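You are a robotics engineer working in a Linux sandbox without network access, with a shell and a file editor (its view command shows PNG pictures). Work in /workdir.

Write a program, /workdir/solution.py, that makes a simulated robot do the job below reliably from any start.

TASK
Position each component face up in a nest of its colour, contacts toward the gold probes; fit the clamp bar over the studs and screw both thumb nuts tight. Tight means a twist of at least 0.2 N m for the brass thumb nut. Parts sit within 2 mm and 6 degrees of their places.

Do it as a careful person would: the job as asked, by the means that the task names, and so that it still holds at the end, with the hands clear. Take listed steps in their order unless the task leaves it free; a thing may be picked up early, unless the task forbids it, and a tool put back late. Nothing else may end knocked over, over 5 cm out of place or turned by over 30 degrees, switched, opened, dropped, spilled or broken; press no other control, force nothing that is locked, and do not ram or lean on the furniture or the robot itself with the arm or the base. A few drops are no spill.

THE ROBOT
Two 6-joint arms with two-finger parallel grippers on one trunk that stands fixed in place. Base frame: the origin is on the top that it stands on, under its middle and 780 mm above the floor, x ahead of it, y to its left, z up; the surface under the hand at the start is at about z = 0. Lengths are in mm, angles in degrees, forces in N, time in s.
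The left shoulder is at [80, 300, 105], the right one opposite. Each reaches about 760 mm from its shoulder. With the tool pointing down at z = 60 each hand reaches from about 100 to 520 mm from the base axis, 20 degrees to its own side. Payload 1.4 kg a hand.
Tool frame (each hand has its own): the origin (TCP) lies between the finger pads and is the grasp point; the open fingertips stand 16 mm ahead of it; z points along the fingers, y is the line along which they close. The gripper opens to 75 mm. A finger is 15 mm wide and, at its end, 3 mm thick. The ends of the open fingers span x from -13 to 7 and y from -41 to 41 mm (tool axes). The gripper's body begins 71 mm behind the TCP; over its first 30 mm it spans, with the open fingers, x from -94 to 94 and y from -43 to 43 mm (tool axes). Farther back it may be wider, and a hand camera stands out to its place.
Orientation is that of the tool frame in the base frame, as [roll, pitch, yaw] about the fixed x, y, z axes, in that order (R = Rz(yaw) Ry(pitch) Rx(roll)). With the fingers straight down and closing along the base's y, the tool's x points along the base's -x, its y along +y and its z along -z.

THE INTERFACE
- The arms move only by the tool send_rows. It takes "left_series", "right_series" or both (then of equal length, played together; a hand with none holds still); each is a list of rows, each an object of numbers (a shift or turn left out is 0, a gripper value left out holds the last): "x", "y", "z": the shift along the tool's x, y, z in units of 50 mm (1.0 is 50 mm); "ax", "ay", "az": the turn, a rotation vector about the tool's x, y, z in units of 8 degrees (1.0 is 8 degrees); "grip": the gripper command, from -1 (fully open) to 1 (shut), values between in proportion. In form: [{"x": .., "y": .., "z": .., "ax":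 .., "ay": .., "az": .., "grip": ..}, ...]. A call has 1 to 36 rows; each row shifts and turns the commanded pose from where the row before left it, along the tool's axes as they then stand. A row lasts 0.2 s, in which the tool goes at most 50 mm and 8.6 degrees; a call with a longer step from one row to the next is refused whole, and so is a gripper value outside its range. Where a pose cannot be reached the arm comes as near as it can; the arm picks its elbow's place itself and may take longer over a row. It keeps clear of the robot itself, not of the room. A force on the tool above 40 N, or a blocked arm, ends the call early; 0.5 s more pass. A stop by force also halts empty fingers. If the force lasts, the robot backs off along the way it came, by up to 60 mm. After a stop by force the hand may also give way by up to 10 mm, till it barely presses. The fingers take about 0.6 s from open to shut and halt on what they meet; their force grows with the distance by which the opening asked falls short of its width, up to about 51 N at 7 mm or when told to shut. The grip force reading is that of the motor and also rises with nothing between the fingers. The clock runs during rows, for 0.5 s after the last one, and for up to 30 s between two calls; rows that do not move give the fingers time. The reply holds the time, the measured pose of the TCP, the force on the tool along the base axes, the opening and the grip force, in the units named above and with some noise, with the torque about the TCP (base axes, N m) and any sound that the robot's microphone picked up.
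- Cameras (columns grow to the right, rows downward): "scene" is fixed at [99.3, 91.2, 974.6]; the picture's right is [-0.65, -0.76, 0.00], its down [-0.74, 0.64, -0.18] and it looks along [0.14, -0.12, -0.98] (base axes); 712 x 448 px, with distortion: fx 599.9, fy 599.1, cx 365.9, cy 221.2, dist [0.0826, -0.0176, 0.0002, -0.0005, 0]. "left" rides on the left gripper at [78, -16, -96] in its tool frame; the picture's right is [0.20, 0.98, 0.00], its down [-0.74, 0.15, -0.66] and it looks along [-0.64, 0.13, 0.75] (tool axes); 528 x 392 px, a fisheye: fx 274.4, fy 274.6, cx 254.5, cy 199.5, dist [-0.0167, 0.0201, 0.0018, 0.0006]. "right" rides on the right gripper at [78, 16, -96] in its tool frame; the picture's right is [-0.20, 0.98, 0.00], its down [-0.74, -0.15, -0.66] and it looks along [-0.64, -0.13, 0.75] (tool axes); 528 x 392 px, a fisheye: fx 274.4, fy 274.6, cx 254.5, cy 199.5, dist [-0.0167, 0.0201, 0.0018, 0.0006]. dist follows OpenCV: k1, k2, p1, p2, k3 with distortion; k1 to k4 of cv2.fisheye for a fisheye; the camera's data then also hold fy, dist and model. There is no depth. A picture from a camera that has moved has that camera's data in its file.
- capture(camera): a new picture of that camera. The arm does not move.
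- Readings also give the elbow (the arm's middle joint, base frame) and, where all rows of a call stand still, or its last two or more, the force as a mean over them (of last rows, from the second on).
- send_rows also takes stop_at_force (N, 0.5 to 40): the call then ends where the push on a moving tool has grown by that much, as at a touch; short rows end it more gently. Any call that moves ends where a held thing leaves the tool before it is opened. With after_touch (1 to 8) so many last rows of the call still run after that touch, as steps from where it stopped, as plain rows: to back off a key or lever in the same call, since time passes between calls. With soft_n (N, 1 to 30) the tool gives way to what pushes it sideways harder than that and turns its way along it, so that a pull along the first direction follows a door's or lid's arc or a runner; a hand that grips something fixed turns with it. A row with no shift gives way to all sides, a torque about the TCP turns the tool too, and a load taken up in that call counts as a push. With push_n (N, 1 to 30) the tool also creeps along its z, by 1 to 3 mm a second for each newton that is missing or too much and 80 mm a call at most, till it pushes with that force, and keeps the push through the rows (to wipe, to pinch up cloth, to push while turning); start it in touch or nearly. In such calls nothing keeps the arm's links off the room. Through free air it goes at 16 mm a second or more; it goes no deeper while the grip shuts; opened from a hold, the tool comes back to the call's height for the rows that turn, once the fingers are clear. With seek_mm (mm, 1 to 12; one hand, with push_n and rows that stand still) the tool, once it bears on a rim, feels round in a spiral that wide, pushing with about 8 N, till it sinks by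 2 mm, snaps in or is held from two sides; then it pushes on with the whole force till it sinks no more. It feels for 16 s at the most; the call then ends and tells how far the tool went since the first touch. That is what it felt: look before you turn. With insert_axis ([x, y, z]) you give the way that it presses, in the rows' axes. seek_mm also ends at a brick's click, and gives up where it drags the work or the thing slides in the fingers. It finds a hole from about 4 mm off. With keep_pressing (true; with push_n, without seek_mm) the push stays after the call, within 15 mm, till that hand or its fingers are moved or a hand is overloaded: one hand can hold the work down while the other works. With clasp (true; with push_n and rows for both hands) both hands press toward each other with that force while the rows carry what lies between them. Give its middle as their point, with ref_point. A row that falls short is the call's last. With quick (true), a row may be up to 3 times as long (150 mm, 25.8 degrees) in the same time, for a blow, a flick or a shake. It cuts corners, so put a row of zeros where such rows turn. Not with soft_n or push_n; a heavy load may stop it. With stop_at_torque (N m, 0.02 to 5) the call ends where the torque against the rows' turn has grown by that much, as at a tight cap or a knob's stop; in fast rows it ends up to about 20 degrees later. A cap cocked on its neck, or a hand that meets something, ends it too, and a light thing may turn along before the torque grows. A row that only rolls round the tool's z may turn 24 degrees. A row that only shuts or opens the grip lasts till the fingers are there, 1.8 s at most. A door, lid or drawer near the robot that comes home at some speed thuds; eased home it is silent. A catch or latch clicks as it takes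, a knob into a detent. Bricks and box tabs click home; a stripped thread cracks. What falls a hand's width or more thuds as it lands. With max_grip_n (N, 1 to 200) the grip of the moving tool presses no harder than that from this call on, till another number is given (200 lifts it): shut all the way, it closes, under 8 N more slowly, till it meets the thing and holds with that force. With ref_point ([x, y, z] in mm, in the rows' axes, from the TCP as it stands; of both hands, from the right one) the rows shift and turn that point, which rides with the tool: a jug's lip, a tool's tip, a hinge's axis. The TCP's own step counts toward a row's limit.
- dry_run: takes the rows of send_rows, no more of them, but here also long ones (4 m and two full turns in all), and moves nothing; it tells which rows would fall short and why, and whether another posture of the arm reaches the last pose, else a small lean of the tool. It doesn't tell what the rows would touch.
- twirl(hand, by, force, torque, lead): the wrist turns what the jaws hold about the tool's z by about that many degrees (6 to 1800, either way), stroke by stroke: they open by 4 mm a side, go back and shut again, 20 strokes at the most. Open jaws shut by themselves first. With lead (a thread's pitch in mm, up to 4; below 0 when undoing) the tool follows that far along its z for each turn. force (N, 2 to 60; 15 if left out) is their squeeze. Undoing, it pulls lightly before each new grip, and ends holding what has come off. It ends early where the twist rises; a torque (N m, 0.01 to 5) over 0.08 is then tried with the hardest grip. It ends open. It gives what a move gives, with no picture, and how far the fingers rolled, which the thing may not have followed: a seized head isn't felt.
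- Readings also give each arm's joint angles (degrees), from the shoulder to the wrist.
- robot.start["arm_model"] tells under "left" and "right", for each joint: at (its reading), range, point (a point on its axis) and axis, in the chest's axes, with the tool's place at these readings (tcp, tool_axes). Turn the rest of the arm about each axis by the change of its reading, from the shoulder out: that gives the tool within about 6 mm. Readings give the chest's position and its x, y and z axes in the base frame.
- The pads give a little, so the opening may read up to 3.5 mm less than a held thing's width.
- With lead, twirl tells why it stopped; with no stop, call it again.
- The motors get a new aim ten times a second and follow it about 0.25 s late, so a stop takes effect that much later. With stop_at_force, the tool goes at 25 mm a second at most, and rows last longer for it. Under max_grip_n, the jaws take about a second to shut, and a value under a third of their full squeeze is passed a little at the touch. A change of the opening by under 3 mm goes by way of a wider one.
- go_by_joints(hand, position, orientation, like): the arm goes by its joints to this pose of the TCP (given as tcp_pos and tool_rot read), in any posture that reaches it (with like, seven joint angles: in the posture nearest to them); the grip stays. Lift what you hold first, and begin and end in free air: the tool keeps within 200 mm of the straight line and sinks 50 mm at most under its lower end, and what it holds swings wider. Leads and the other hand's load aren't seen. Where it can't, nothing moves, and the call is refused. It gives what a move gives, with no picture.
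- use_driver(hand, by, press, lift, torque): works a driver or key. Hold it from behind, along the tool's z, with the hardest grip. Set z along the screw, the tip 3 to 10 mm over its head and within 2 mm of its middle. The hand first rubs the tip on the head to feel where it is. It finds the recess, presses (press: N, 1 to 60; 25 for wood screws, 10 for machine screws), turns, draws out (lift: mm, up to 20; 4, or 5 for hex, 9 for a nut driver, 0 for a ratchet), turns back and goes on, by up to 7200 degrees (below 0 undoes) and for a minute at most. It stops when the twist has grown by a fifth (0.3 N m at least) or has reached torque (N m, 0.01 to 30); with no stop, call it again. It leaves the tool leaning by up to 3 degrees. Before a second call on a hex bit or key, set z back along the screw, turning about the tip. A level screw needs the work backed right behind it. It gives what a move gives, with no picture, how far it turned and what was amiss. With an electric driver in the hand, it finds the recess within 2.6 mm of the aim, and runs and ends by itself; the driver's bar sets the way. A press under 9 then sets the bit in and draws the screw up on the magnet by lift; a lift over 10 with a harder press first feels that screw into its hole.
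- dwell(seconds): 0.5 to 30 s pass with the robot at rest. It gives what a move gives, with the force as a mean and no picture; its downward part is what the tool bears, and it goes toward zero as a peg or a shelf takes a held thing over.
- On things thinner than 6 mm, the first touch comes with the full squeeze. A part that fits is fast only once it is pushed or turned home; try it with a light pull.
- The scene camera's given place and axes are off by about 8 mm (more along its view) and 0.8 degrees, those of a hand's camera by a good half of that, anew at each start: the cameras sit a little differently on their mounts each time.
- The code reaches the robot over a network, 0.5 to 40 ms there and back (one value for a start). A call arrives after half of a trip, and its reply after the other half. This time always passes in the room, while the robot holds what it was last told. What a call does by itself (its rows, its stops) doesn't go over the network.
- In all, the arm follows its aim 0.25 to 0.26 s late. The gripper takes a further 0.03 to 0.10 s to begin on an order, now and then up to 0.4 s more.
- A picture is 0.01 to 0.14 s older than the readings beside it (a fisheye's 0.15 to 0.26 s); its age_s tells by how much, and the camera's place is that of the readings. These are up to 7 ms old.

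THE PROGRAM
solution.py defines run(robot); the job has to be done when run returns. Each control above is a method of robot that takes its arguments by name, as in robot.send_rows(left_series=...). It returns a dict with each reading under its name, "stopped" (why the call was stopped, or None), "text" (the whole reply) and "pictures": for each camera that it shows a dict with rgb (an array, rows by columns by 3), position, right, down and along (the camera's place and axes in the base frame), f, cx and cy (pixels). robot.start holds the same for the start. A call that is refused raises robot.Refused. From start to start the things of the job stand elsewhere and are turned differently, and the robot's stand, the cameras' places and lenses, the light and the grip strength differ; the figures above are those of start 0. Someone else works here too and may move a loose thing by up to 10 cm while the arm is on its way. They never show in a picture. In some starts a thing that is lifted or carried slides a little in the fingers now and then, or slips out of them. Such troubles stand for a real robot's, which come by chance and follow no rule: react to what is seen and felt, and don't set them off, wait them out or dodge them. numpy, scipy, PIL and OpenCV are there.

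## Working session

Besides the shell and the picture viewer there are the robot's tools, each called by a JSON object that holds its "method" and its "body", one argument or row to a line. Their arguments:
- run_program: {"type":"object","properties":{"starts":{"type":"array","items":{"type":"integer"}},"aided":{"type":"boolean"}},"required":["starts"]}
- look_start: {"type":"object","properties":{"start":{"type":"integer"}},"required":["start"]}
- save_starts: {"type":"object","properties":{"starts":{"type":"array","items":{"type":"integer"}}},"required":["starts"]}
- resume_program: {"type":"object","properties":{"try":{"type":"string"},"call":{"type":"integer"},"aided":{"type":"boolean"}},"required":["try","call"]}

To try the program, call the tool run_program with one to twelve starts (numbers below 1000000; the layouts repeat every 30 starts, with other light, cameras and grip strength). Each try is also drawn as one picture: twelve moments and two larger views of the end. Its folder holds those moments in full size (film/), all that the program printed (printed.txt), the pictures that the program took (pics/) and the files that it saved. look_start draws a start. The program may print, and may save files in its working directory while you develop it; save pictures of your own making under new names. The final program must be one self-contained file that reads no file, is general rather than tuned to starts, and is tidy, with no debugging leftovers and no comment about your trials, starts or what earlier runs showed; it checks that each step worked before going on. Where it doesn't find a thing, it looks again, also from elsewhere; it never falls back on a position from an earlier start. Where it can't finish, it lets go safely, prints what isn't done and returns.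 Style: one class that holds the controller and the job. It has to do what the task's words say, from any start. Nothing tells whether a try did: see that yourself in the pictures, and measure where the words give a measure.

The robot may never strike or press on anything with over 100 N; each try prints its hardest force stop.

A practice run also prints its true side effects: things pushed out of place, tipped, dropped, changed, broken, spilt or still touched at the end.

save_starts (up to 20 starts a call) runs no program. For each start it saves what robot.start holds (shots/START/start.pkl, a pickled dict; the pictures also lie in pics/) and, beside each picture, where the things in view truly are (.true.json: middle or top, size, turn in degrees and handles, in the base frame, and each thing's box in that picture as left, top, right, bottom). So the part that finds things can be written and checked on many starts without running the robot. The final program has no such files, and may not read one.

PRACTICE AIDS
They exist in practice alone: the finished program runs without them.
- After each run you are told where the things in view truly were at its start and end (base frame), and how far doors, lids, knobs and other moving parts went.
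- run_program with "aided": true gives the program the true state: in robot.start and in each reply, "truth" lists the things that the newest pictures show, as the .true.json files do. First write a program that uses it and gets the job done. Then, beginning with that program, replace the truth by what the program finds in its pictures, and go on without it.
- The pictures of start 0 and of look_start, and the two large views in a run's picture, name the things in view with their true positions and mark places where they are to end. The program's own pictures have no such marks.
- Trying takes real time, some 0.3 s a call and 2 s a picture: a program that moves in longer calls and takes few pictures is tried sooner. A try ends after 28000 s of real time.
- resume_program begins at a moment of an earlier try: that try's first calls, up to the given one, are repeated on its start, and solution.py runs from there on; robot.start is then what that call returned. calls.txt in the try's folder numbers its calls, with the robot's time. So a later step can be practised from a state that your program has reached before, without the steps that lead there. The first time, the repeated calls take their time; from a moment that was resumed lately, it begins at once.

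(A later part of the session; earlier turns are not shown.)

{"method": "run_program", "body": {
  "starts": [50,71,73,74,75,76,77,78,79,81,83,84],
  "aided": true
}}

```text
start 50: the program ran to its end; ended at 1036 s after 810 calls; force stops 0; side effects: none; picture: runs/052_start50/film.png
truly, at the start (base frame, mm): test fixture middle [244.0, -27.0, 28.0], turned -83.0 degrees; red component middle [390.0, 17.0, 3.0], turned -158.0 degrees; blue component middle [222.0, 102.0, 7.0], turned -113.0 degrees; yellow component middle [228.0, 252.0, 7.0], turned 158.0 degrees; blue component middle [263.0, 198.0, 7.0], turned -26.0 degrees; yellow component middle [325.0, 124.0, 7.0], turned -174.0 degrees; red component middle [472.0, 155.0, 3.0], turned 106.0 degrees; clamp bar middle [390.0, 198.0, 9.0], turned -90.0 degrees; brass thumb nut middle [248.0, 345.0, 9.0], turned -122.0 degrees; brass thumb nut middle [327.0, 164.0, 13.0], turned -90.0 degrees; finished component middle [401.0, -325.0, 27.0], turned -90.0 degrees; finished component middle [358.0, -325.0, 27.0], turned -89.0 degrees; finished component middle [444.0, -324.0, 27.0], turned -90.0 degrees; finished component middle [401.0, -358.0, 27.0], turned -89.0 degrees; second near bristle tips middle [464.0, -188.0, 147.0], slid to -0.0 (shut 0.0, open 28.0); second near bristle tuft middle [464.0, -188.0, 115.0], turned to -0.0 degrees (shut 0.0, open 50.0)
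truly, at the end (base frame, mm): test fixture middle [244.0, -28.0, 28.0], turned -83.0 degrees; red component middle [217.0, 11.0, 29.0], turned 97.0 degrees; blue component middle [261.0, 17.0, 29.0], turned -83.0 degrees; yellow component middle [227.0, -72.0, 29.0], turned 97.0 degrees; blue component middle [222.0, -30.0, 29.0], turned 97.0 degrees; yellow component middle [266.0, -25.0, 29.0], turned -83.0 degrees; red component middle [272.0, -66.0, 29.0], turned -83.0 degrees; clamp bar middle [244.0, -28.0, 38.0], turned 97.0 degrees; brass thumb nut middle [253.0, -103.0, 51.0], turned 68.0 degrees; brass thumb nut middle [234.0, 48.0, 51.0], turned -142.0 degrees; hex key middle [225.0, -590.0, 3.0], turned -75.0 degrees; finished component middle [315.0, -391.0, 10.0], turned -89.0 degrees; upper front blister tray middle [337.0, -391.0, 26.0], turned -90.0 degrees; blister tray middle [337.0, -391.0, 9.0], turned -90.0 degrees; finished component middle [358.0, -391.0, 27.0], turned -88.0 degrees; reject bin middle [360.0, 490.0, 30.0], turned -90.0 degrees
truly, parts that move: second near bristle tips slides from 0 (shut) to 28 (open) mm: -0 at the start, -0 to -0 on the way, -0 at the end; second near bristle tuft turns from 0 (shut) to 50 (open) degrees: -0 at the start, -0 to -0 on the way, -0 at the end; first near bristle tuft turns from 0 (shut) to 50 (open) degrees: 0 at the start, 0 to 0 on the way, 0 at the end; first near bristle tips slides from 0 (shut) to 28 (open) mm: -0 at the start, -0 to -0 on the way, -0 at the end; first left bristle tuft turns from 0 (shut) to 50 (open) degrees: 0 at the start, 0 to 0 on the way, 0 at the end; first left bristle tips slides from 0 (shut) to 28 (open) mm: -0 at the start, -0 to -0 on the way, -0 at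 the end; gauge button slides from 0 (shut) to 4 (open) mm: -0 at the start, -0 to -0 on the way, -0 at the end; reset button slides from 0 (shut) to 4 (open) mm: -0 at the start, -0 to -0 on the way, -0 at the end
Done.

start 71: the program ran to its end; ended at 1149 s after 907 calls; force stops 0; side effects: none; picture: runs/052_start71/film.png
truly, at the start (base frame, mm): test fixture middle [245.0, -26.0, 28.0], turned -76.0 degrees; red component middle [231.0, 339.0, 3.0], turned -63.0 degrees; blue component middle [228.0, 238.0, 7.0], turned 174.0 degrees; yellow component middle [234.0, 192.0, 7.0], turned -14.0 degrees; blue component middle [366.0, 0.0, 3.0], turned -114.0 degrees; yellow component middle [295.0, 119.0, 7.0], turned -96.0 degrees; red component middle [363.0, 68.0, 3.0], turned -179.0 degrees; clamp bar middle [390.0, 198.0, 9.0], turned -90.0 degrees; brass thumb nut middle [453.0, 158.0, 9.0], turned 61.0 degrees; brass thumb nut middle [326.0, 207.0, 13.0], turned 119.0 degrees; finished component middle [401.0, -325.0, 27.0], turned -90.0 degrees; finished component middle [358.0, -325.0, 27.0], turned -89.0 degrees; finished component middle [444.0, -324.0, 27.0], turned -90.0 degrees; finished component middle [401.0, -358.0, 27.0], turned -89.0 degrees; good bin middle [360.0, 360.0, 30.0], turned -88.0 degrees; finished component middle [444.0, -357.0, 27.0], turned -89.0 degrees
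truly, at the end (base frame, mm): test fixture middle [245.0, -26.0, 28.0], turned -76.0 degrees; red component middle [277.0, -61.0, 29.0], turned -76.0 degrees; blue component middle [223.0, -31.0, 29.0], turned 104.0 degrees; yellow component middle [267.0, -21.0, 29.0], turned -76.0 degrees; blue component middle [257.0, 20.0, 29.0], turned -76.0 degrees; yellow component middle [233.0, -72.0, 29.0], turned 103.0 degrees; red component middle [213.0, 9.0, 29.0], turned 104.0 degrees; clamp bar middle [246.0, -26.0, 38.0], turned -77.0 degrees; brass thumb nut middle [263.0, -100.0, 51.0], turned -171.0 degrees; brass thumb nut middle [227.0, 48.0, 51.0], turned 31.0 degrees; hex key middle [225.0, -590.0, 3.0], turned -75.0 degrees; finished component middle [315.0, -391.0, 10.0], turned -89.0 degrees; upper front blister tray middle [337.0, -391.0, 26.0], turned -90.0 degrees; blister tray middle [337.0, -391.0, 9.0], turned -90.0 degrees; finished component middle [358.0, -391.0, 27.0], turned -88.0 degrees; reject bin middle [360.0, 490.0, 30.0], turned -90.0 degrees
truly, parts that move: second near bristle tuft turns from 0 (shut) to 50 (open) degrees: -0 at the start, -0 to -0 on the way, -0 at the end; first near bristle tuft turns from 0 (shut) to 50 (open) degrees: 0 at the start, 0 to 0 on the way, 0 at the end; first near bristle tips slides from 0 (shut) to 28 (open) mm: -0 at the start, -0 to -0 on the way, -0 at the end; second near bristle tips slides from 0 (shut) to 28 (open) mm: -0 at the start, -0 to -0 on the way, -0 at the end; first left bristle tuft turns from 0 (shut) to 50 (open) degrees: 0 at the start, 0 to 0 on the way, 0 at the end; first left bristle tips slides from 0 (shut) to 28 (open) mm: -0 at the start, -0 to -0 on the way, -0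 at the end
seating a yellow component: it does not go into its place
Done.

start 73: the program ran to its end; ended at 996 s after 826 calls; force stops 0; side effects: none; picture: runs/052_start73/film.png
truly, at the start (base frame, mm): test fixture middle [224.0, 159.0, 28.0], turned 21.0 degrees; red component middle [212.0, 338.0, 7.0], turned -66.0 degrees; blue component middle [243.0, 291.0, 6.0], turned 159.0 degrees; yellow component middle [268.0, 344.0, 7.0], turned 94.0 degrees; blue component middle [231.0, 547.0, 3.0], turned -44.0 degrees; yellow component middle [259.0, 411.0, 7.0], turned -172.0 degrees; red component middle [399.0, 239.0, 3.0], turned 27.0 degrees; clamp bar middle [390.0, 398.0, 9.0], turned -90.0 degrees; brass thumb nut middle [319.0, 282.0, 9.0], turned 136.0 degrees; brass thumb nut middle [234.0, 479.0, 13.0], turned 45.0 degrees; air hose middle [439.0, -283.0, 82.0]; finished component middle [401.0, -257.0, 27.0], turned -90.0 degrees; finished component middle [444.0, -256.0, 27.0], turned -91.0 degrees; finished component middle [401.0, -224.0, 27.0], turned -91.0 degrees; raw component middle [468.0, 287.0, 7.0], turned -83.0 degrees; terminal block middle [456.0, -343.0, 7.0], turned -82.0 degrees
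truly, at the end (base frame, mm): test fixture middle [224.0, 159.0, 28.0], turned 21.0 degrees; red component middle [193.0, 123.0, 29.0], turned -159.0 degrees; blue component middle [232.0, 138.0, 29.0], turned -159.0 degrees; yellow component middle [216.0, 180.0, 29.0], turned 21.0 degrees; blue component middle [176.0, 165.0, 29.0], turned 21.0 degrees; yellow component middle [271.0, 153.0, 29.0], turned -159.0 degrees; red component middle [255.0, 195.0, 29.0], turned 21.0 degrees; clamp bar middle [224.0, 159.0, 38.0], turned -159.0 degrees; brass thumb nut middle [295.0, 186.0, 51.0], turned -25.0 degrees; brass thumb nut middle [153.0, 132.0, 51.0], turned -85.0 degrees; pliers middle [217.0, -581.0, 8.0], turned -86.0 degrees; hex key middle [225.0, -390.0, 3.0], turned -75.0 degrees; pressure needle middle [308.0, -580.0, 84.0], turned to 135.0 degrees (shut 0.0, open 270.0); parts mat middle [300.0, 398.0, 2.0], turned -90.0 degrees; pressure knob middle [350.0, -580.0, 112.0], turned to 200.0 degrees (shut 0.0, open 280.0); good bin middle [360.0, 560.0, 30.0], turned -88.0 degrees
truly, parts that move: pressure needle turns from 0 (shut) to 270 (open) degrees: 135 at the start, 135 to 135 on the way, 135 at the end; pressure knob turns from 0 (shut) to 280 (open) degrees: 200 at the start, 200 to 200 on the way, 200 at the end; first near bristle tuft turns from 0 (shut) to 50 (open) degrees: 0 at the start, 0 to 0 on the way, 0 at the end; first near bristle tips slides from 0 (shut) to 28 (open) mm: -0 at the start, -0 to -0 on the way, -0 at the end
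seating a yellow component: it is no longer where it was seen
tightening a thumb nut: it is not in the fingers
Done.

start 74: the program ran to its end; ended at 980 s after 804 calls; force stops 0; side effects: none; picture: runs/052_start74/film.png
truly, at the start (base frame, mm): test fixture middle [284.0, 165.0, 28.0], turned -50.0 degrees; red component middle [212.0, 338.0, 7.0], turned -66.0 degrees; blue component middle [219.0, 294.0, 6.0], turned -177.0 degrees; yellow component middle [241.0, 408.0, 7.0], turned 136.0 degrees; blue component middle [286.0, 447.0, 7.0], turned 164.0 degrees; yellow component middle [241.0, 461.0, 7.0], turned 93.0 degrees; red component middle [339.0, 475.0, 7.0], turned -69.0 degrees; clamp bar middle [390.0, 398.0, 9.0], turned -90.0 degrees; brass thumb nut middle [230.0, 527.0, 9.0], turned 67.0 degrees; brass thumb nut middle [281.0, 336.0, 13.0], turned 115.0 degrees; air hose middle [439.0, -283.0, 82.0]; finished component middle [401.0, -257.0, 27.0], turned -90.0 degrees; finished component middle [444.0, -256.0, 27.0], turned -91.0 degrees; finished component middle [401.0, -224.0, 27.0], turned -91.0 degrees; terminal block middle [456.0, -343.0, 7.0], turned -82.0 degrees; finished component middle [358.0, -191.0, 27.0], turned -88.0 degrees
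truly, at the end (base frame, mm): test fixture middle [284.0, 165.0, 28.0], turned -50.0 degrees; red component middle [328.0, 148.0, 29.0], turned -50.0 degrees; blue component middle [267.0, 151.0, 29.0], turned 130.0 degrees; yellow component middle [294.0, 119.0, 29.0], turned 131.0 degrees; blue component middle [275.0, 212.0, 29.0], turned -50.0 degrees; yellow component middle [301.0, 180.0, 29.0], turned -49.0 degrees; red component middle [240.0, 183.0, 29.0], turned 131.0 degrees; clamp bar middle [285.0, 165.0, 38.0], turned -50.0 degrees; brass thumb nut middle [333.0, 107.0, 51.0], turned 101.0 degrees; brass thumb nut middle [235.0, 223.0, 51.0], turned 12.0 degrees; pliers middle [217.0, -581.0, 8.0], turned -86.0 degrees; hex key middle [225.0, -390.0, 3.0], turned -75.0 degrees; parts mat middle [300.0, 398.0, 2.0], turned -90.0 degrees; pressure knob middle [350.0, -580.0, 112.0], turned to 200.0 degrees (shut 0.0, open 280.0); good bin middle [360.0, 560.0, 30.0], turned -88.0 degrees; rubber stamp middle [220.0, -765.0, 39.0], turned -90.0 degrees
truly, parts that move: pressure knob turns from 0 (shut) to 280 (open) degrees: 200 at the start, 200 to 200 on the way, 200 at the end; first near bristle tips slides from 0 (shut) to 28 (open) mm: -0 at the start, -0 to -0 on the way, -0 at the end; first left bristle tips slides from 0 (shut) to 28 (open) mm: -0 at the start, -0 to -0 on the way, -0 at the end; first near bristle tuft turns from 0 (shut) to 50 (open) degrees: 0 at the start, 0 to 0 on the way, 0 at the end; first left bristle tuft turns from 0 (shut) to 50 (open) degrees: 0 at the start, 0 to 0 on the way, 0 at the end; second near bristle tuft turns from 0 (shut) to 50 (open) degrees: -0 at the start, -0 to -0 on the way, -0 at the end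; parts scale tare button slides from 0 (shut) to 2 (open) mm: -0 at the start, -0 to -0 on the way, -0 at the end; second near bristle tips slides from 0 (shut) to 28 (open) mm: -0 at the start, -0 to -0 on the way, -0 at the end
seating a red component: it is no longer where it was seen
Done.

start 75: the program ran to its end; ended at 1025 s after 772 calls; force stops 0; side effects: none; picture: runs/052_start75/film.png
truly, at the start (base frame, mm): test fixture middle [285.0, -18.0, 28.0], turned -90.0 degrees; red component middle [212.0, 138.0, 7.0], turned -66.0 degrees; blue component middle [277.0, 276.0, 7.0], turned 7.0 degrees; yellow component middle [227.0, 242.0, 7.0], turned -104.0 degrees; blue component middle [392.0, 32.0, 3.0], turned 66.0 degrees; yellow component middle [334.0, 104.0, 7.0], turned 59.0 degrees; red component middle [320.0, 156.0, 7.0], turned 36.0 degrees; clamp bar middle [390.0, 198.0, 9.0], turned -90.0 degrees; brass thumb nut middle [257.0, 147.0, 13.0], turned 84.0 degrees; brass thumb nut middle [337.0, 207.0, 13.0], turned 93.0 degrees; finished component middle [401.0, -325.0, 27.0], turned -90.0 degrees; finished component middle [358.0, -325.0, 27.0], turned -89.0 degrees; finished component middle [444.0, -324.0, 27.0], turned -90.0 degrees; finished component middle [401.0, -358.0, 27.0], turned -89.0 degrees; finished component middle [444.0, -357.0, 27.0], turned -89.0 degrees; good bin middle [360.0, 360.0, 30.0], turned -88.0 degrees
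truly, at the end (base frame, mm): test fixture middle [285.0, -18.0, 28.0], turned -90.0 degrees; red component middle [307.0, -60.0, 29.0], turned -90.0 degrees; blue component middle [263.0, -18.0, 29.0], turned 89.0 degrees; yellow component middle [263.0, -60.0, 29.0], turned 90.0 degrees; blue component middle [308.0, 24.0, 29.0], turned -90.0 degrees; yellow component middle [308.0, -18.0, 29.0], turned -90.0 degrees; red component middle [263.0, 24.0, 29.0], turned 90.0 degrees; clamp bar middle [285.0, -19.0, 38.0], turned 90.0 degrees; brass thumb nut middle [285.0, 58.0, 51.0], turned 108.0 degrees; brass thumb nut middle [285.0, -94.0, 51.0], turned -120.0 degrees; hex key middle [225.0, -590.0, 3.0], turned -75.0 degrees; finished component middle [315.0, -391.0, 10.0], turned -89.0 degrees; upper front blister tray middle [337.0, -391.0, 26.0], turned -90.0 degrees; blister tray middle [337.0, -391.0, 9.0], turned -90.0 degrees; finished component middle [358.0, -391.0, 27.0], turned -88.0 degrees; reject bin middle [360.0, 490.0, 30.0], turned -90.0 degrees
truly, parts that move: first near bristle tuft turns from 0 (shut) to 50 (open) degrees: 0 at the start, 0 to 0 on the way, 0 at the end; first near bristle tips slides from 0 (shut) to 28 (open) mm: -0 at the start, -0 to -0 on the way, -0 at the end; first left bristle tuft turns from 0 (shut) to 50 (open) degrees: 0 at the start, 0 to 0 on the way, 0 at the end; second near bristle tuft turns from 0 (shut) to 50 (open) degrees: -0 at the start, -0 to -0 on the way, -0 at the end; second near bristle tips slides from 0 (shut) to 28 (open) mm: -0 at the start, -0 to -0 on the way, -0 at the end; first left bristle tips slides from 0 (shut) to 28 (open) mm: -0 at the start, -0 to -0 on the way, -0 at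 the end; parts scale tare button slides from 0 (shut) to 2 (open) mm: -0 at the start, -0 to -0 on the way, -0 at the end
Done.

start 76: the program ran to its end; ended at 1237 s after 915 calls; force stops 0; side effects: none; picture: runs/052_start76/film.png
truly, at the start (base frame, mm): test fixture middle [226.0, 46.0, 28.0], turned 158.0 degrees; red component middle [385.0, 57.0, 3.0], turned -28.0 degrees; blue component middle [462.0, 206.0, 3.0], turned -17.0 degrees; yellow component middle [332.0, 326.0, 7.0], turned 78.0 degrees; blue component middle [226.0, 205.0, 7.0], turned -49.0 degrees; yellow component middle [224.0, 331.0, 7.0], turned -164.0 degrees; red component middle [260.0, 273.0, 7.0], turned 66.0 degrees; clamp bar middle [390.0, 248.0, 9.0], turned -90.0 degrees; brass thumb nut middle [403.0, 112.0, 9.0], turned 164.0 degrees; brass thumb nut middle [327.0, 268.0, 13.0], turned -74.0 degrees; finished component middle [401.0, -308.0, 27.0], turned -89.0 degrees; finished component middle [401.0, -275.0, 27.0], turned -90.0 degrees; finished component middle [358.0, -275.0, 27.0], turned -89.0 degrees; finished component middle [444.0, -307.0, 27.0], turned -89.0 degrees; finished component middle [444.0, -274.0, 27.0], turned -90.0 degrees; finished component middle [358.0, -341.0, 27.0], turned -88.0 degrees
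truly, at the end (base frame, mm): test fixture middle [226.0, 46.0, 28.0], turned 158.0 degrees; red component middle [273.0, 51.0, 29.0], turned -22.0 degrees; blue component middle [234.0, 67.0, 29.0], turned -22.0 degrees; yellow component middle [218.0, 25.0, 29.0], turned 158.0 degrees; blue component middle [256.0, 10.0, 29.0], turned 158.0 degrees; yellow component middle [196.0, 82.0, 29.0], turned -22.0 degrees; red component middle [179.0, 41.0, 29.0], turned 158.0 degrees; clamp bar middle [226.0, 47.0, 38.0], turned -22.0 degrees; brass thumb nut middle [296.0, 18.0, 51.0], turned 143.0 degrees; brass thumb nut middle [155.0, 74.0, 51.0], turned 52.0 degrees; hex key middle [225.0, -540.0, 3.0], turned -75.0 degrees; finished component middle [315.0, -341.0, 10.0], turned -89.0 degrees; upper front blister tray middle [337.0, -341.0, 26.0], turned -90.0 degrees; reject bin middle [360.0, 540.0, 30.0], turned -90.0 degrees; blister tray middle [337.0, -341.0, 9.0], turned -90.0 degrees; good bin middle [360.0, 410.0, 30.0], turned -88.0 degrees
truly, parts that move: first left bristle tuft turns from 0 (shut) to 50 (open) degrees: 0 at the start, 0 to 0 on the way, 0 at the end; reset button slides from 0 (shut) to 4 (open) mm: -0 at the start, -0 to -0 on the way, -0 at the end; first near bristle tuft turns from 0 (shut) to 50 (open) degrees: 0 at the start, -2.4 to 0 on the way, -0 at the end; first near bristle tips slides from 0 (shut) to 28 (open) mm: -0 at the start, -0 to -0 on the way, -0 at the end; parts scale tare button slides from 0 (shut) to 2 (open) mm: -0 at the start, -0 to -0 on the way, -0 at the end; first left bristle tips slides from 0 (shut) to 28 (open) mm: -0 at the start, -0 to -0 on the way, -0 at the end; second near bristle tuft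 turns from 0 (shut) to 50 (open) degrees: -0 at the start, -0 to -0 on the way, -0 at the end; second near bristle tips slides from 0 (shut) to 28 (open) mm: -0 at the start, -0 to -0 on the way, -0 at the end
seating a blue component: it is no longer where it was seen
fitting the clamp bar: there is no room to put it down
fitting the clamp bar: there is no room to put it down
Done.

start 77: the program ran to its end; ended at 1044 s after 825 calls; force stops 0; side effects: none; picture: runs/052_start77/film.png
truly, at the start (base frame, mm): test fixture middle [262.0, -58.0, 29.0], turned 90.0 degrees; red component middle [453.0, 157.0, 3.0], turned 20.0 degrees; blue component middle [251.0, 347.0, 3.0], turned 179.0 degrees; yellow component middle [272.0, 206.0, 7.0], turned -125.0 degrees; blue component middle [285.0, 256.0, 7.0], turned -120.0 degrees; yellow component middle [210.0, 229.0, 7.0], turned 169.0 degrees; red component middle [212.0, 102.0, 7.0], turned 108.0 degrees; clamp bar middle [388.0, 169.0, 9.0], turned -93.0 degrees; brass thumb nut middle [329.0, 192.0, 13.0], turned 107.0 degrees; brass thumb nut middle [357.0, 5.0, 9.0], turned -122.0 degrees; finished component middle [401.0, -325.0, 27.0], turned -90.0 degrees; finished component middle [358.0, -325.0, 27.0], turned -89.0 degrees; finished component middle [444.0, -324.0, 27.0], turned -90.0 degrees; finished component middle [401.0, -358.0, 27.0], turned -89.0 degrees; good bin middle [360.0, 360.0, 30.0], turned -88.0 degrees; finished component middle [444.0, -357.0, 27.0], turned -89.0 degrees
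truly, at the end (base frame, mm): test fixture middle [262.0, -58.0, 29.0], turned 90.0 degrees; red component middle [240.0, -16.0, 29.0], turned 90.0 degrees; blue component middle [239.0, -100.0, 30.0], turned 90.0 degrees; yellow component middle [285.0, -16.0, 29.0], turned -90.0 degrees; blue component middle [284.0, -58.0, 29.0], turned -90.0 degrees; yellow component middle [239.0, -58.0, 29.0], turned 91.0 degrees; red component middle [284.0, -100.0, 30.0], turned -90.0 degrees; clamp bar middle [262.0, -58.0, 38.0], turned 90.0 degrees; brass thumb nut middle [262.0, -134.0, 52.0], turned 20.0 degrees; brass thumb nut middle [262.0, 18.0, 51.0], turned -143.0 degrees; hex key middle [225.0, -590.0, 3.0], turned -75.0 degrees; finished component middle [315.0, -391.0, 10.0], turned -89.0 degrees; upper front blister tray middle [337.0, -391.0, 26.0], turned -90.0 degrees; blister tray middle [337.0, -391.0, 9.0], turned -90.0 degrees; reject bin middle [360.0, 490.0, 30.0], turned -90.0 degrees; finished component middle [358.0, -391.0, 27.0], turned -88.0 degrees
truly, parts that move: second near bristle tuft turns from 0 (shut) to 50 (open) degrees: -0 at the start, -0 to -0 on the way, -0 at the end; first near bristle tuft turns from 0 (shut) to 50 (open) degrees: 0 at the start, 0 to 0 on the way, 0 at the end; first near bristle tips slides from 0 (shut) to 28 (open) mm: -0 at the start, -0 to -0 on the way, -0 at the end; first left bristle tuft turns from 0 (shut) to 50 (open) degrees: 0 at the start, 0 to 0 on the way, 0 at the end; parts scale tare button slides from 0 (shut) to 2 (open) mm: -0 at the start, -0 to -0 on the way, -0 at the end; second near bristle tips slides from 0 (shut) to 28 (open) mm: -0 at the start, -0 to -0 on the way, -0 at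 the end; first left bristle tips slides from 0 (shut) to 28 (open) mm: -0 at the start, -0 to -0 on the way, -0 at the end
seating a blue component: it is not in the fingers
Done.

start 78: the program ran to its end; ended at 1328 s after 1086 calls; force stops 0; side effects: none; picture: runs/052_start78/film.png
truly, at the start (base frame, mm): test fixture middle [310.0, 48.0, 28.0], turned -4.0 degrees; red component middle [259.0, 237.0, 7.0], turned 27.0 degrees; blue component middle [217.0, 397.0, 3.0], turned -175.0 degrees; yellow component middle [284.0, 298.0, 7.0], turned -162.0 degrees; blue component middle [272.0, 190.0, 7.0], turned -102.0 degrees; yellow component middle [224.0, 307.0, 7.0], turned -70.0 degrees; red component middle [254.0, 353.0, 6.0], turned -18.0 degrees; clamp bar middle [390.0, 248.0, 9.0], turned -90.0 degrees; brass thumb nut middle [326.0, 230.0, 13.0], turned 81.0 degrees; brass thumb nut middle [330.0, 177.0, 13.0], turned 31.0 degrees; finished component middle [401.0, -308.0, 27.0], turned -89.0 degrees; finished component middle [401.0, -275.0, 27.0], turned -90.0 degrees; finished component middle [358.0, -275.0, 27.0], turned -89.0 degrees; finished component middle [444.0, -307.0, 27.0], turned -89.0 degrees; finished component middle [444.0, -274.0, 27.0], turned -90.0 degrees; finished component middle [358.0, -341.0, 27.0], turned -88.0 degrees
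truly, at the end (base frame, mm): test fixture middle [310.0, 48.0, 28.0], turned -4.0 degrees; red component middle [354.0, 68.0, 29.0], turned -4.0 degrees; blue component middle [270.0, 74.0, 29.0], turned -4.0 degrees; yellow component middle [351.0, 23.0, 29.0], turned 176.0 degrees; blue component middle [309.0, 26.0, 29.0], turned 176.0 degrees; yellow component middle [312.0, 71.0, 29.0], turned -3.0 degrees; red component middle [267.0, 29.0, 29.0], turned 176.0 degrees; clamp bar middle [310.0, 48.0, 38.0], turned 176.0 degrees; brass thumb nut middle [386.0, 43.0, 51.0], turned 41.0 degrees; brass thumb nut middle [235.0, 54.0, 51.0], turned 156.0 degrees; hex key middle [225.0, -540.0, 3.0], turned -75.0 degrees; pliers middle [217.0, -731.0, 8.0], turned -86.0 degrees; good bin middle [360.0, 410.0, 30.0], turned -88.0 degrees; reject bin middle [360.0, 540.0, 30.0], turned -90.0 degrees; finished component middle [315.0, -341.0, 10.0], turned -89.0 degrees; upper front blister tray middle [337.0, -341.0, 26.0], turned -90.0 degrees
truly, parts that move: first near bristle tuft turns from 0 (shut) to 50 (open) degrees: 0 at the start, 0 to 0 on the way, 0 at the end; first left bristle tuft turns from 0 (shut) to 50 (open) degrees: 0 at the start, 0 to 0 on the way, 0 at the end; first left bristle tips slides from 0 (shut) to 28 (open) mm: -0 at the start, -0 to -0 on the way, -0 at the end; first near bristle tips slides from 0 (shut) to 28 (open) mm: -0 at the start, -0 to -0 on the way, -0 at the end; second near bristle tuft turns from 0 (shut) to 50 (open) degrees: -0 at the start, -0 to -0 on the way, -0 at the end; second near bristle tips slides from 0 (shut) to 28 (open) mm: -0 at the start, -0 to -0 on the way, -0 at the end; parts scale tare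 button slides from 0 (shut) to 2 (open) mm: -0 at the start, -0 to -0 on the way, -0 at the end
Done.

start 79: the program ran to its end; ended at 1040 s after 807 calls; force stops 0; side effects: none; picture: runs/052_start79/film.png
truly, at the start (base frame, mm): test fixture middle [226.0, 70.0, 28.0], turned 45.0 degrees; red component middle [246.0, 444.0, 3.0], turned 20.0 degrees; blue component middle [365.0, 97.0, 3.0], turned -48.0 degrees; yellow component middle [222.0, 259.0, 7.0], turned 175.0 degrees; blue component middle [293.0, 212.0, 7.0], turned -139.0 degrees; yellow component middle [213.0, 358.0, 7.0], turned 8.0 degrees; red component middle [315.0, 265.0, 7.0], turned 11.0 degrees; clamp bar middle [390.0, 298.0, 9.0], turned -90.0 degrees; brass thumb nut middle [390.0, 158.0, 9.0], turned 92.0 degrees; brass thumb nut middle [337.0, 364.0, 13.0], turned -56.0 degrees; finished component middle [401.0, -324.0, 27.0], turned -91.0 degrees; finished component middle [401.0, -258.0, 27.0], turned -89.0 degrees; finished component middle [358.0, -291.0, 27.0], turned -88.0 degrees; air hose middle [439.0, -383.0, 82.0]; finished component middle [444.0, -290.0, 27.0], turned -88.0 degrees; finished component middle [401.0, -357.0, 27.0], turned -90.0 degrees
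truly, at the end (base frame, mm): test fixture middle [226.0, 70.0, 28.0], turned 45.0 degrees; red component middle [240.0, 116.0, 29.0], turned 45.0 degrees; blue component middle [180.0, 57.0, 29.0], turned 45.0 degrees; yellow component middle [210.0, 86.0, 29.0], turned 45.0 degrees; blue component middle [242.0, 54.0, 29.0], turned -135.0 degrees; yellow component middle [272.0, 84.0, 29.0], turned -135.0 degrees; red component middle [212.0, 25.0, 29.0], turned -135.0 degrees; clamp bar middle [226.0, 69.0, 38.0], turned -135.0 degrees; brass thumb nut middle [280.0, 123.0, 51.0], turned 41.0 degrees; brass thumb nut middle [172.0, 17.0, 51.0], turned 173.0 degrees; hex key middle [225.0, -490.0, 3.0], turned -75.0 degrees; pliers middle [217.0, -681.0, 8.0], turned -86.0 degrees; good bin middle [359.0, 466.0, 30.0], turned -93.0 degrees; parts mat middle [300.0, 298.0, 2.0], turned -90.0 degrees; reject bin middle [360.0, 590.0, 30.0], turned -90.0 degrees; finished component middle [315.0, -291.0, 10.0], turned -89.0 degrees
truly, parts that move: pressure knob turns from 0 (shut) to 280 (open) degrees: 200 at the start, 200 to 200 on the way, 200 at the end; first near bristle tuft turns from 0 (shut) to 50 (open) degrees: 0 at the start, 0 to 0 on the way, 0 at the end; first near bristle tips slides from 0 (shut) to 28 (open) mm: -0 at the start, -0 to -0 on the way, -0 at the end; second near bristle tuft turns from 0 (shut) to 50 (open) degrees: -0 at the start, -0 to -0 on the way, -0 at the end; first left bristle tuft turns from 0 (shut) to 50 (open) degrees: 0 at the start, 0 to 0 on the way, 0 at the end; parts scale tare button slides from 0 (shut) to 2 (open) mm: -0 at the start, -0 to -0 on the way, -0 at the end; first left bristle tips slides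 from 0 (shut) to 28 (open) mm: -0 at the start, -0 to -0 on the way, -0 at the end; second near bristle tips slides from 0 (shut) to 28 (open) mm: -0 at the start, -0 to -0 on the way, -0 at the end
seating a red component: it is not in the fingers
Done.

start 81: the program ran to its end; ended at 1318 s after 1018 calls; force stops 0; side effects: none; picture: runs/052_start81/film.png
truly, at the start (base frame, mm): test fixture middle [298.0, -135.0, 28.0], turned 74.0 degrees; red component middle [173.0, 93.0, 7.0], turned -1.0 degrees; blue component middle [183.0, 223.0, 7.0], turned 70.0 degrees; yellow component middle [254.0, 230.0, 7.0], turned -90.0 degrees; blue component middle [181.0, -57.0, 3.0], turned -51.0 degrees; yellow component middle [176.0, 290.0, 3.0], turned -46.0 degrees; red component middle [263.0, 79.0, 7.0], turned 177.0 degrees; clamp bar middle [340.0, 148.0, 9.0], turned -90.0 degrees; brass thumb nut middle [275.0, 124.0, 13.0], turned -76.0 degrees; brass thumb nut middle [311.0, 11.0, 9.0], turned 81.0 degrees; second near bristle tuft middle [414.0, -238.0, 115.0], turned to -0.0 degrees (shut 0.0, open 50.0); second near bristle tips middle [414.0, -238.0, 147.0], slid to -0.0 (shut 0.0, open 28.0); finished component middle [308.0, -375.0, 27.0], turned -89.0 degrees; parts scale tare button middle [464.0, 345.0, 19.0], slid to -0.0 (shut 0.0, open 2.0); good bin middle [310.0, 310.0, 30.0], turned -88.0 degrees; finished component middle [351.0, -375.0, 27.0], turned -90.0 degrees
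truly, at the end (base frame, mm): test fixture middle [298.0, -135.0, 28.0], turned 74.0 degrees; red component middle [288.0, -88.0, 29.0], turned 74.0 degrees; blue component middle [265.0, -169.0, 29.0], turned 73.0 degrees; yellow component middle [331.0, -101.0, 29.0], turned -107.0 degrees; blue component middle [319.0, -141.0, 29.0], turned -107.0 degrees; yellow component middle [276.0, -129.0, 29.0], turned 73.0 degrees; red component middle [308.0, -182.0, 29.0], turned -107.0 degrees; clamp bar middle [148.0, -53.0, 5.0], turned -150.0 degrees; brass thumb nut middle [319.0, -62.0, 51.0], turned 166.0 degrees; brass thumb nut middle [277.0, -208.0, 51.0], turned 88.0 degrees; finished component middle [265.0, -441.0, 10.0], turned -89.0 degrees; upper front blister tray middle [287.0, -441.0, 26.0], turned -90.0 degrees; blister tray middle [287.0, -441.0, 9.0], turned -90.0 degrees; hex key middle [175.0, -640.0, 3.0], turned -75.0 degrees; finished component middle [308.0, -441.0, 27.0], turned -88.0 degrees; reject bin middle [310.0, 440.0, 30.0], turned -90.0 degrees
truly, parts that move: second near bristle tuft turns from 0 (shut) to 50 (open) degrees: -0 at the start, -0 to -0 on the way, -0 at the end; second near bristle tips slides from 0 (shut) to 28 (open) mm: -0 at the start, -0 to -0 on the way, -0 at the end; parts scale tare button slides from 0 (shut) to 2 (open) mm: -0 at the start, -0 to -0 on the way, -0 at the end; first near bristle tuft turns from 0 (shut) to 50 (open) degrees: 0 at the start, -2.3 to 0.1 on the way, 0.1 at the end; first near bristle tips slides from 0 (shut) to 28 (open) mm: -0 at the start, -0 to -0 on the way, -0 at the end; first left bristle tuft turns from 0 (shut) to 50 (open) degrees: 0 at the start, 0 to 0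 on the way, 0 at the end; first left bristle tips slides from 0 (shut) to 28 (open) mm: -0 at the start, -0 to -0 on the way, -0 at the end
fitting the clamp bar: there is no room to put it down
fitting the clamp bar: there is no room to put it down
fitting the clamp bar: it is not in the fingers
fitting the clamp bar: it is no longer where it was seen
Done.

start 83: the program ran to its end; ended at 1015 s after 780 calls; force stops 0; side effects: none; picture: runs/052_start83/film.png
truly, at the start (base frame, mm): test fixture middle [190.0, -68.0, 28.0], turned -93.0 degrees; red component middle [347.0, 19.0, 3.0], turned -34.0 degrees; blue component middle [236.0, 183.0, 7.0], turned 146.0 degrees; yellow component middle [215.0, 70.0, 7.0], turned -155.0 degrees; blue component middle [349.0, -31.0, 3.0], turned 97.0 degrees; yellow component middle [163.0, 208.0, 7.0], turned 8.0 degrees; red component middle [214.0, 135.0, 7.0], turned -55.0 degrees; clamp bar middle [340.0, 148.0, 9.0], turned -90.0 degrees; brass thumb nut middle [283.0, 86.0, 13.0], turned -169.0 degrees; brass thumb nut middle [292.0, -24.0, 9.0], turned -40.0 degrees; parts scale tare button middle [464.0, 345.0, 19.0], slid to -0.0 (shut 0.0, open 2.0); second near bristle tuft middle [414.0, -238.0, 115.0], turned to -0.0 degrees (shut 0.0, open 50.0); finished component middle [308.0, -375.0, 27.0], turned -89.0 degrees; second near bristle tips middle [414.0, -238.0, 147.0], slid to -0.0 (shut 0.0, open 28.0); good bin middle [310.0, 310.0, 30.0], turned -88.0 degrees; finished component middle [351.0, -375.0, 27.0], turned -90.0 degrees
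truly, at the end (base frame, mm): test fixture middle [190.0, -68.0, 28.0], turned -94.0 degrees; red component middle [210.0, -111.0, 29.0], turned -94.0 degrees; blue component middle [215.0, -27.0, 29.0], turned -94.0 degrees; yellow component middle [165.0, -109.0, 29.0], turned 86.0 degrees; blue component middle [168.0, -67.0, 29.0], turned 86.0 degrees; yellow component middle [213.0, -70.0, 29.0], turned -94.0 degrees; red component middle [170.0, -24.0, 29.0], turned 86.0 degrees; clamp bar middle [190.0, -69.0, 38.0], turned 87.0 degrees; brass thumb nut middle [195.0, 8.0, 51.0], turned 128.0 degrees; brass thumb nut middle [185.0, -144.0, 51.0], turned -105.0 degrees; finished component middle [265.0, -441.0, 10.0], turned -89.0 degrees; upper front blister tray middle [287.0, -441.0, 26.0], turned -90.0 degrees; blister tray middle [287.0, -441.0, 9.0], turned -90.0 degrees; hex key middle [175.0, -640.0, 3.0], turned -75.0 degrees; finished component middle [308.0, -441.0, 27.0], turned -88.0 degrees; reject bin middle [310.0, 440.0, 30.0], turned -90.0 degrees
truly, parts that move: parts scale tare button slides from 0 (shut) to 2 (open) mm: -0 at the start, -0 to -0 on the way, -0 at the end; second near bristle tuft turns from 0 (shut) to 50 (open) degrees: -0 at the start, -0 to -0 on the way, -0 at the end; second near bristle tips slides from 0 (shut) to 28 (open) mm: -0 at the start, -0 to -0 on the way, -0 at the end; first near bristle tuft turns from 0 (shut) to 50 (open) degrees: 0 at the start, 0 to 0 on the way, 0 at the end; first near bristle tips slides from 0 (shut) to 28 (open) mm: -0 at the start, -0 to -0 on the way, -0 at the end; first left bristle tuft turns from 0 (shut) to 50 (open) degrees: 0 at the start, 0 to 0 on the way, 0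 at the end; first left bristle tips slides from 0 (shut) to 28 (open) mm: -0 at the start, -0 to -0 on the way, -0 at the end
Done.

start 84: the program ran to its end; ended at 954 s after 783 calls; force stops 0; side effects: none; picture: runs/052_start84/film.png
truly, at the start (base frame, mm): test fixture middle [185.0, 36.0, 28.0], turned -4.0 degrees; red component middle [321.0, 84.0, 3.0], turned -108.0 degrees; blue component middle [164.0, 132.0, 3.0], turned 175.0 degrees; yellow component middle [425.0, 200.0, 3.0], turned -24.0 degrees; blue component middle [214.0, 314.0, 7.0], turned 92.0 degrees; yellow component middle [188.0, 379.0, 3.0], turned 39.0 degrees; red component middle [220.0, 248.0, 7.0], turned 122.0 degrees; clamp bar middle [340.0, 248.0, 9.0], turned -90.0 degrees; brass thumb nut middle [277.0, 234.0, 13.0], turned 127.0 degrees; brass thumb nut middle [280.0, 180.0, 13.0], turned 91.0 degrees; finished component middle [394.0, -307.0, 27.0], turned -89.0 degrees; finished component middle [394.0, -274.0, 27.0], turned -90.0 degrees; finished component middle [394.0, -340.0, 27.0], turned -88.0 degrees; finished component middle [351.0, -308.0, 27.0], turned -89.0 degrees; finished component middle [351.0, -275.0, 27.0], turned -90.0 degrees; ink pad middle [460.0, 295.0, 8.0], turned -90.0 degrees
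truly, at the end (base frame, mm): test fixture middle [185.0, 36.0, 28.0], turned -4.0 degrees; red component middle [141.0, 16.0, 29.0], turned 176.0 degrees; blue component middle [184.0, 14.0, 29.0], turned 176.0 degrees; yellow component middle [187.0, 58.0, 29.0], turned -4.0 degrees; blue component middle [145.0, 61.0, 29.0], turned -4.0 degrees; yellow component middle [225.0, 11.0, 29.0], turned 176.0 degrees; red component middle [228.0, 55.0, 29.0], turned -4.0 degrees; clamp bar middle [184.0, 36.0, 38.0], turned 176.0 degrees; brass thumb nut middle [261.0, 31.0, 51.0], turned -92.0 degrees; brass thumb nut middle [109.0, 41.0, 51.0], turned 12.0 degrees; hex key middle [175.0, -540.0, 3.0], turned -75.0 degrees; reject bin middle [310.0, 540.0, 30.0], turned -90.0 degrees; finished component middle [265.0, -341.0, 10.0], turned -89.0 degrees; upper front blister tray middle [287.0, -341.0, 26.0], turned -90.0 degrees; good bin middle [310.0, 410.0, 30.0], turned -88.0 degrees; blister tray middle [287.0, -341.0, 9.0], turned -90.0 degrees
truly, parts that move: first near bristle tuft turns from 0 (shut) to 50 (open) degrees: 0 at the start, 0 to 0 on the way, 0 at the end; first left bristle tuft turns from 0 (shut) to 50 (open) degrees: 0 at the start, 0 to 0 on the way, 0 at the end; first near bristle tips slides from 0 (shut) to 28 (open) mm: -0 at the start, -0 to -0 on the way, -0 at the end; second near bristle tuft turns from 0 (shut) to 50 (open) degrees: -0 at the start, -0 to -0 on the way, -0 at the end
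Done.
```

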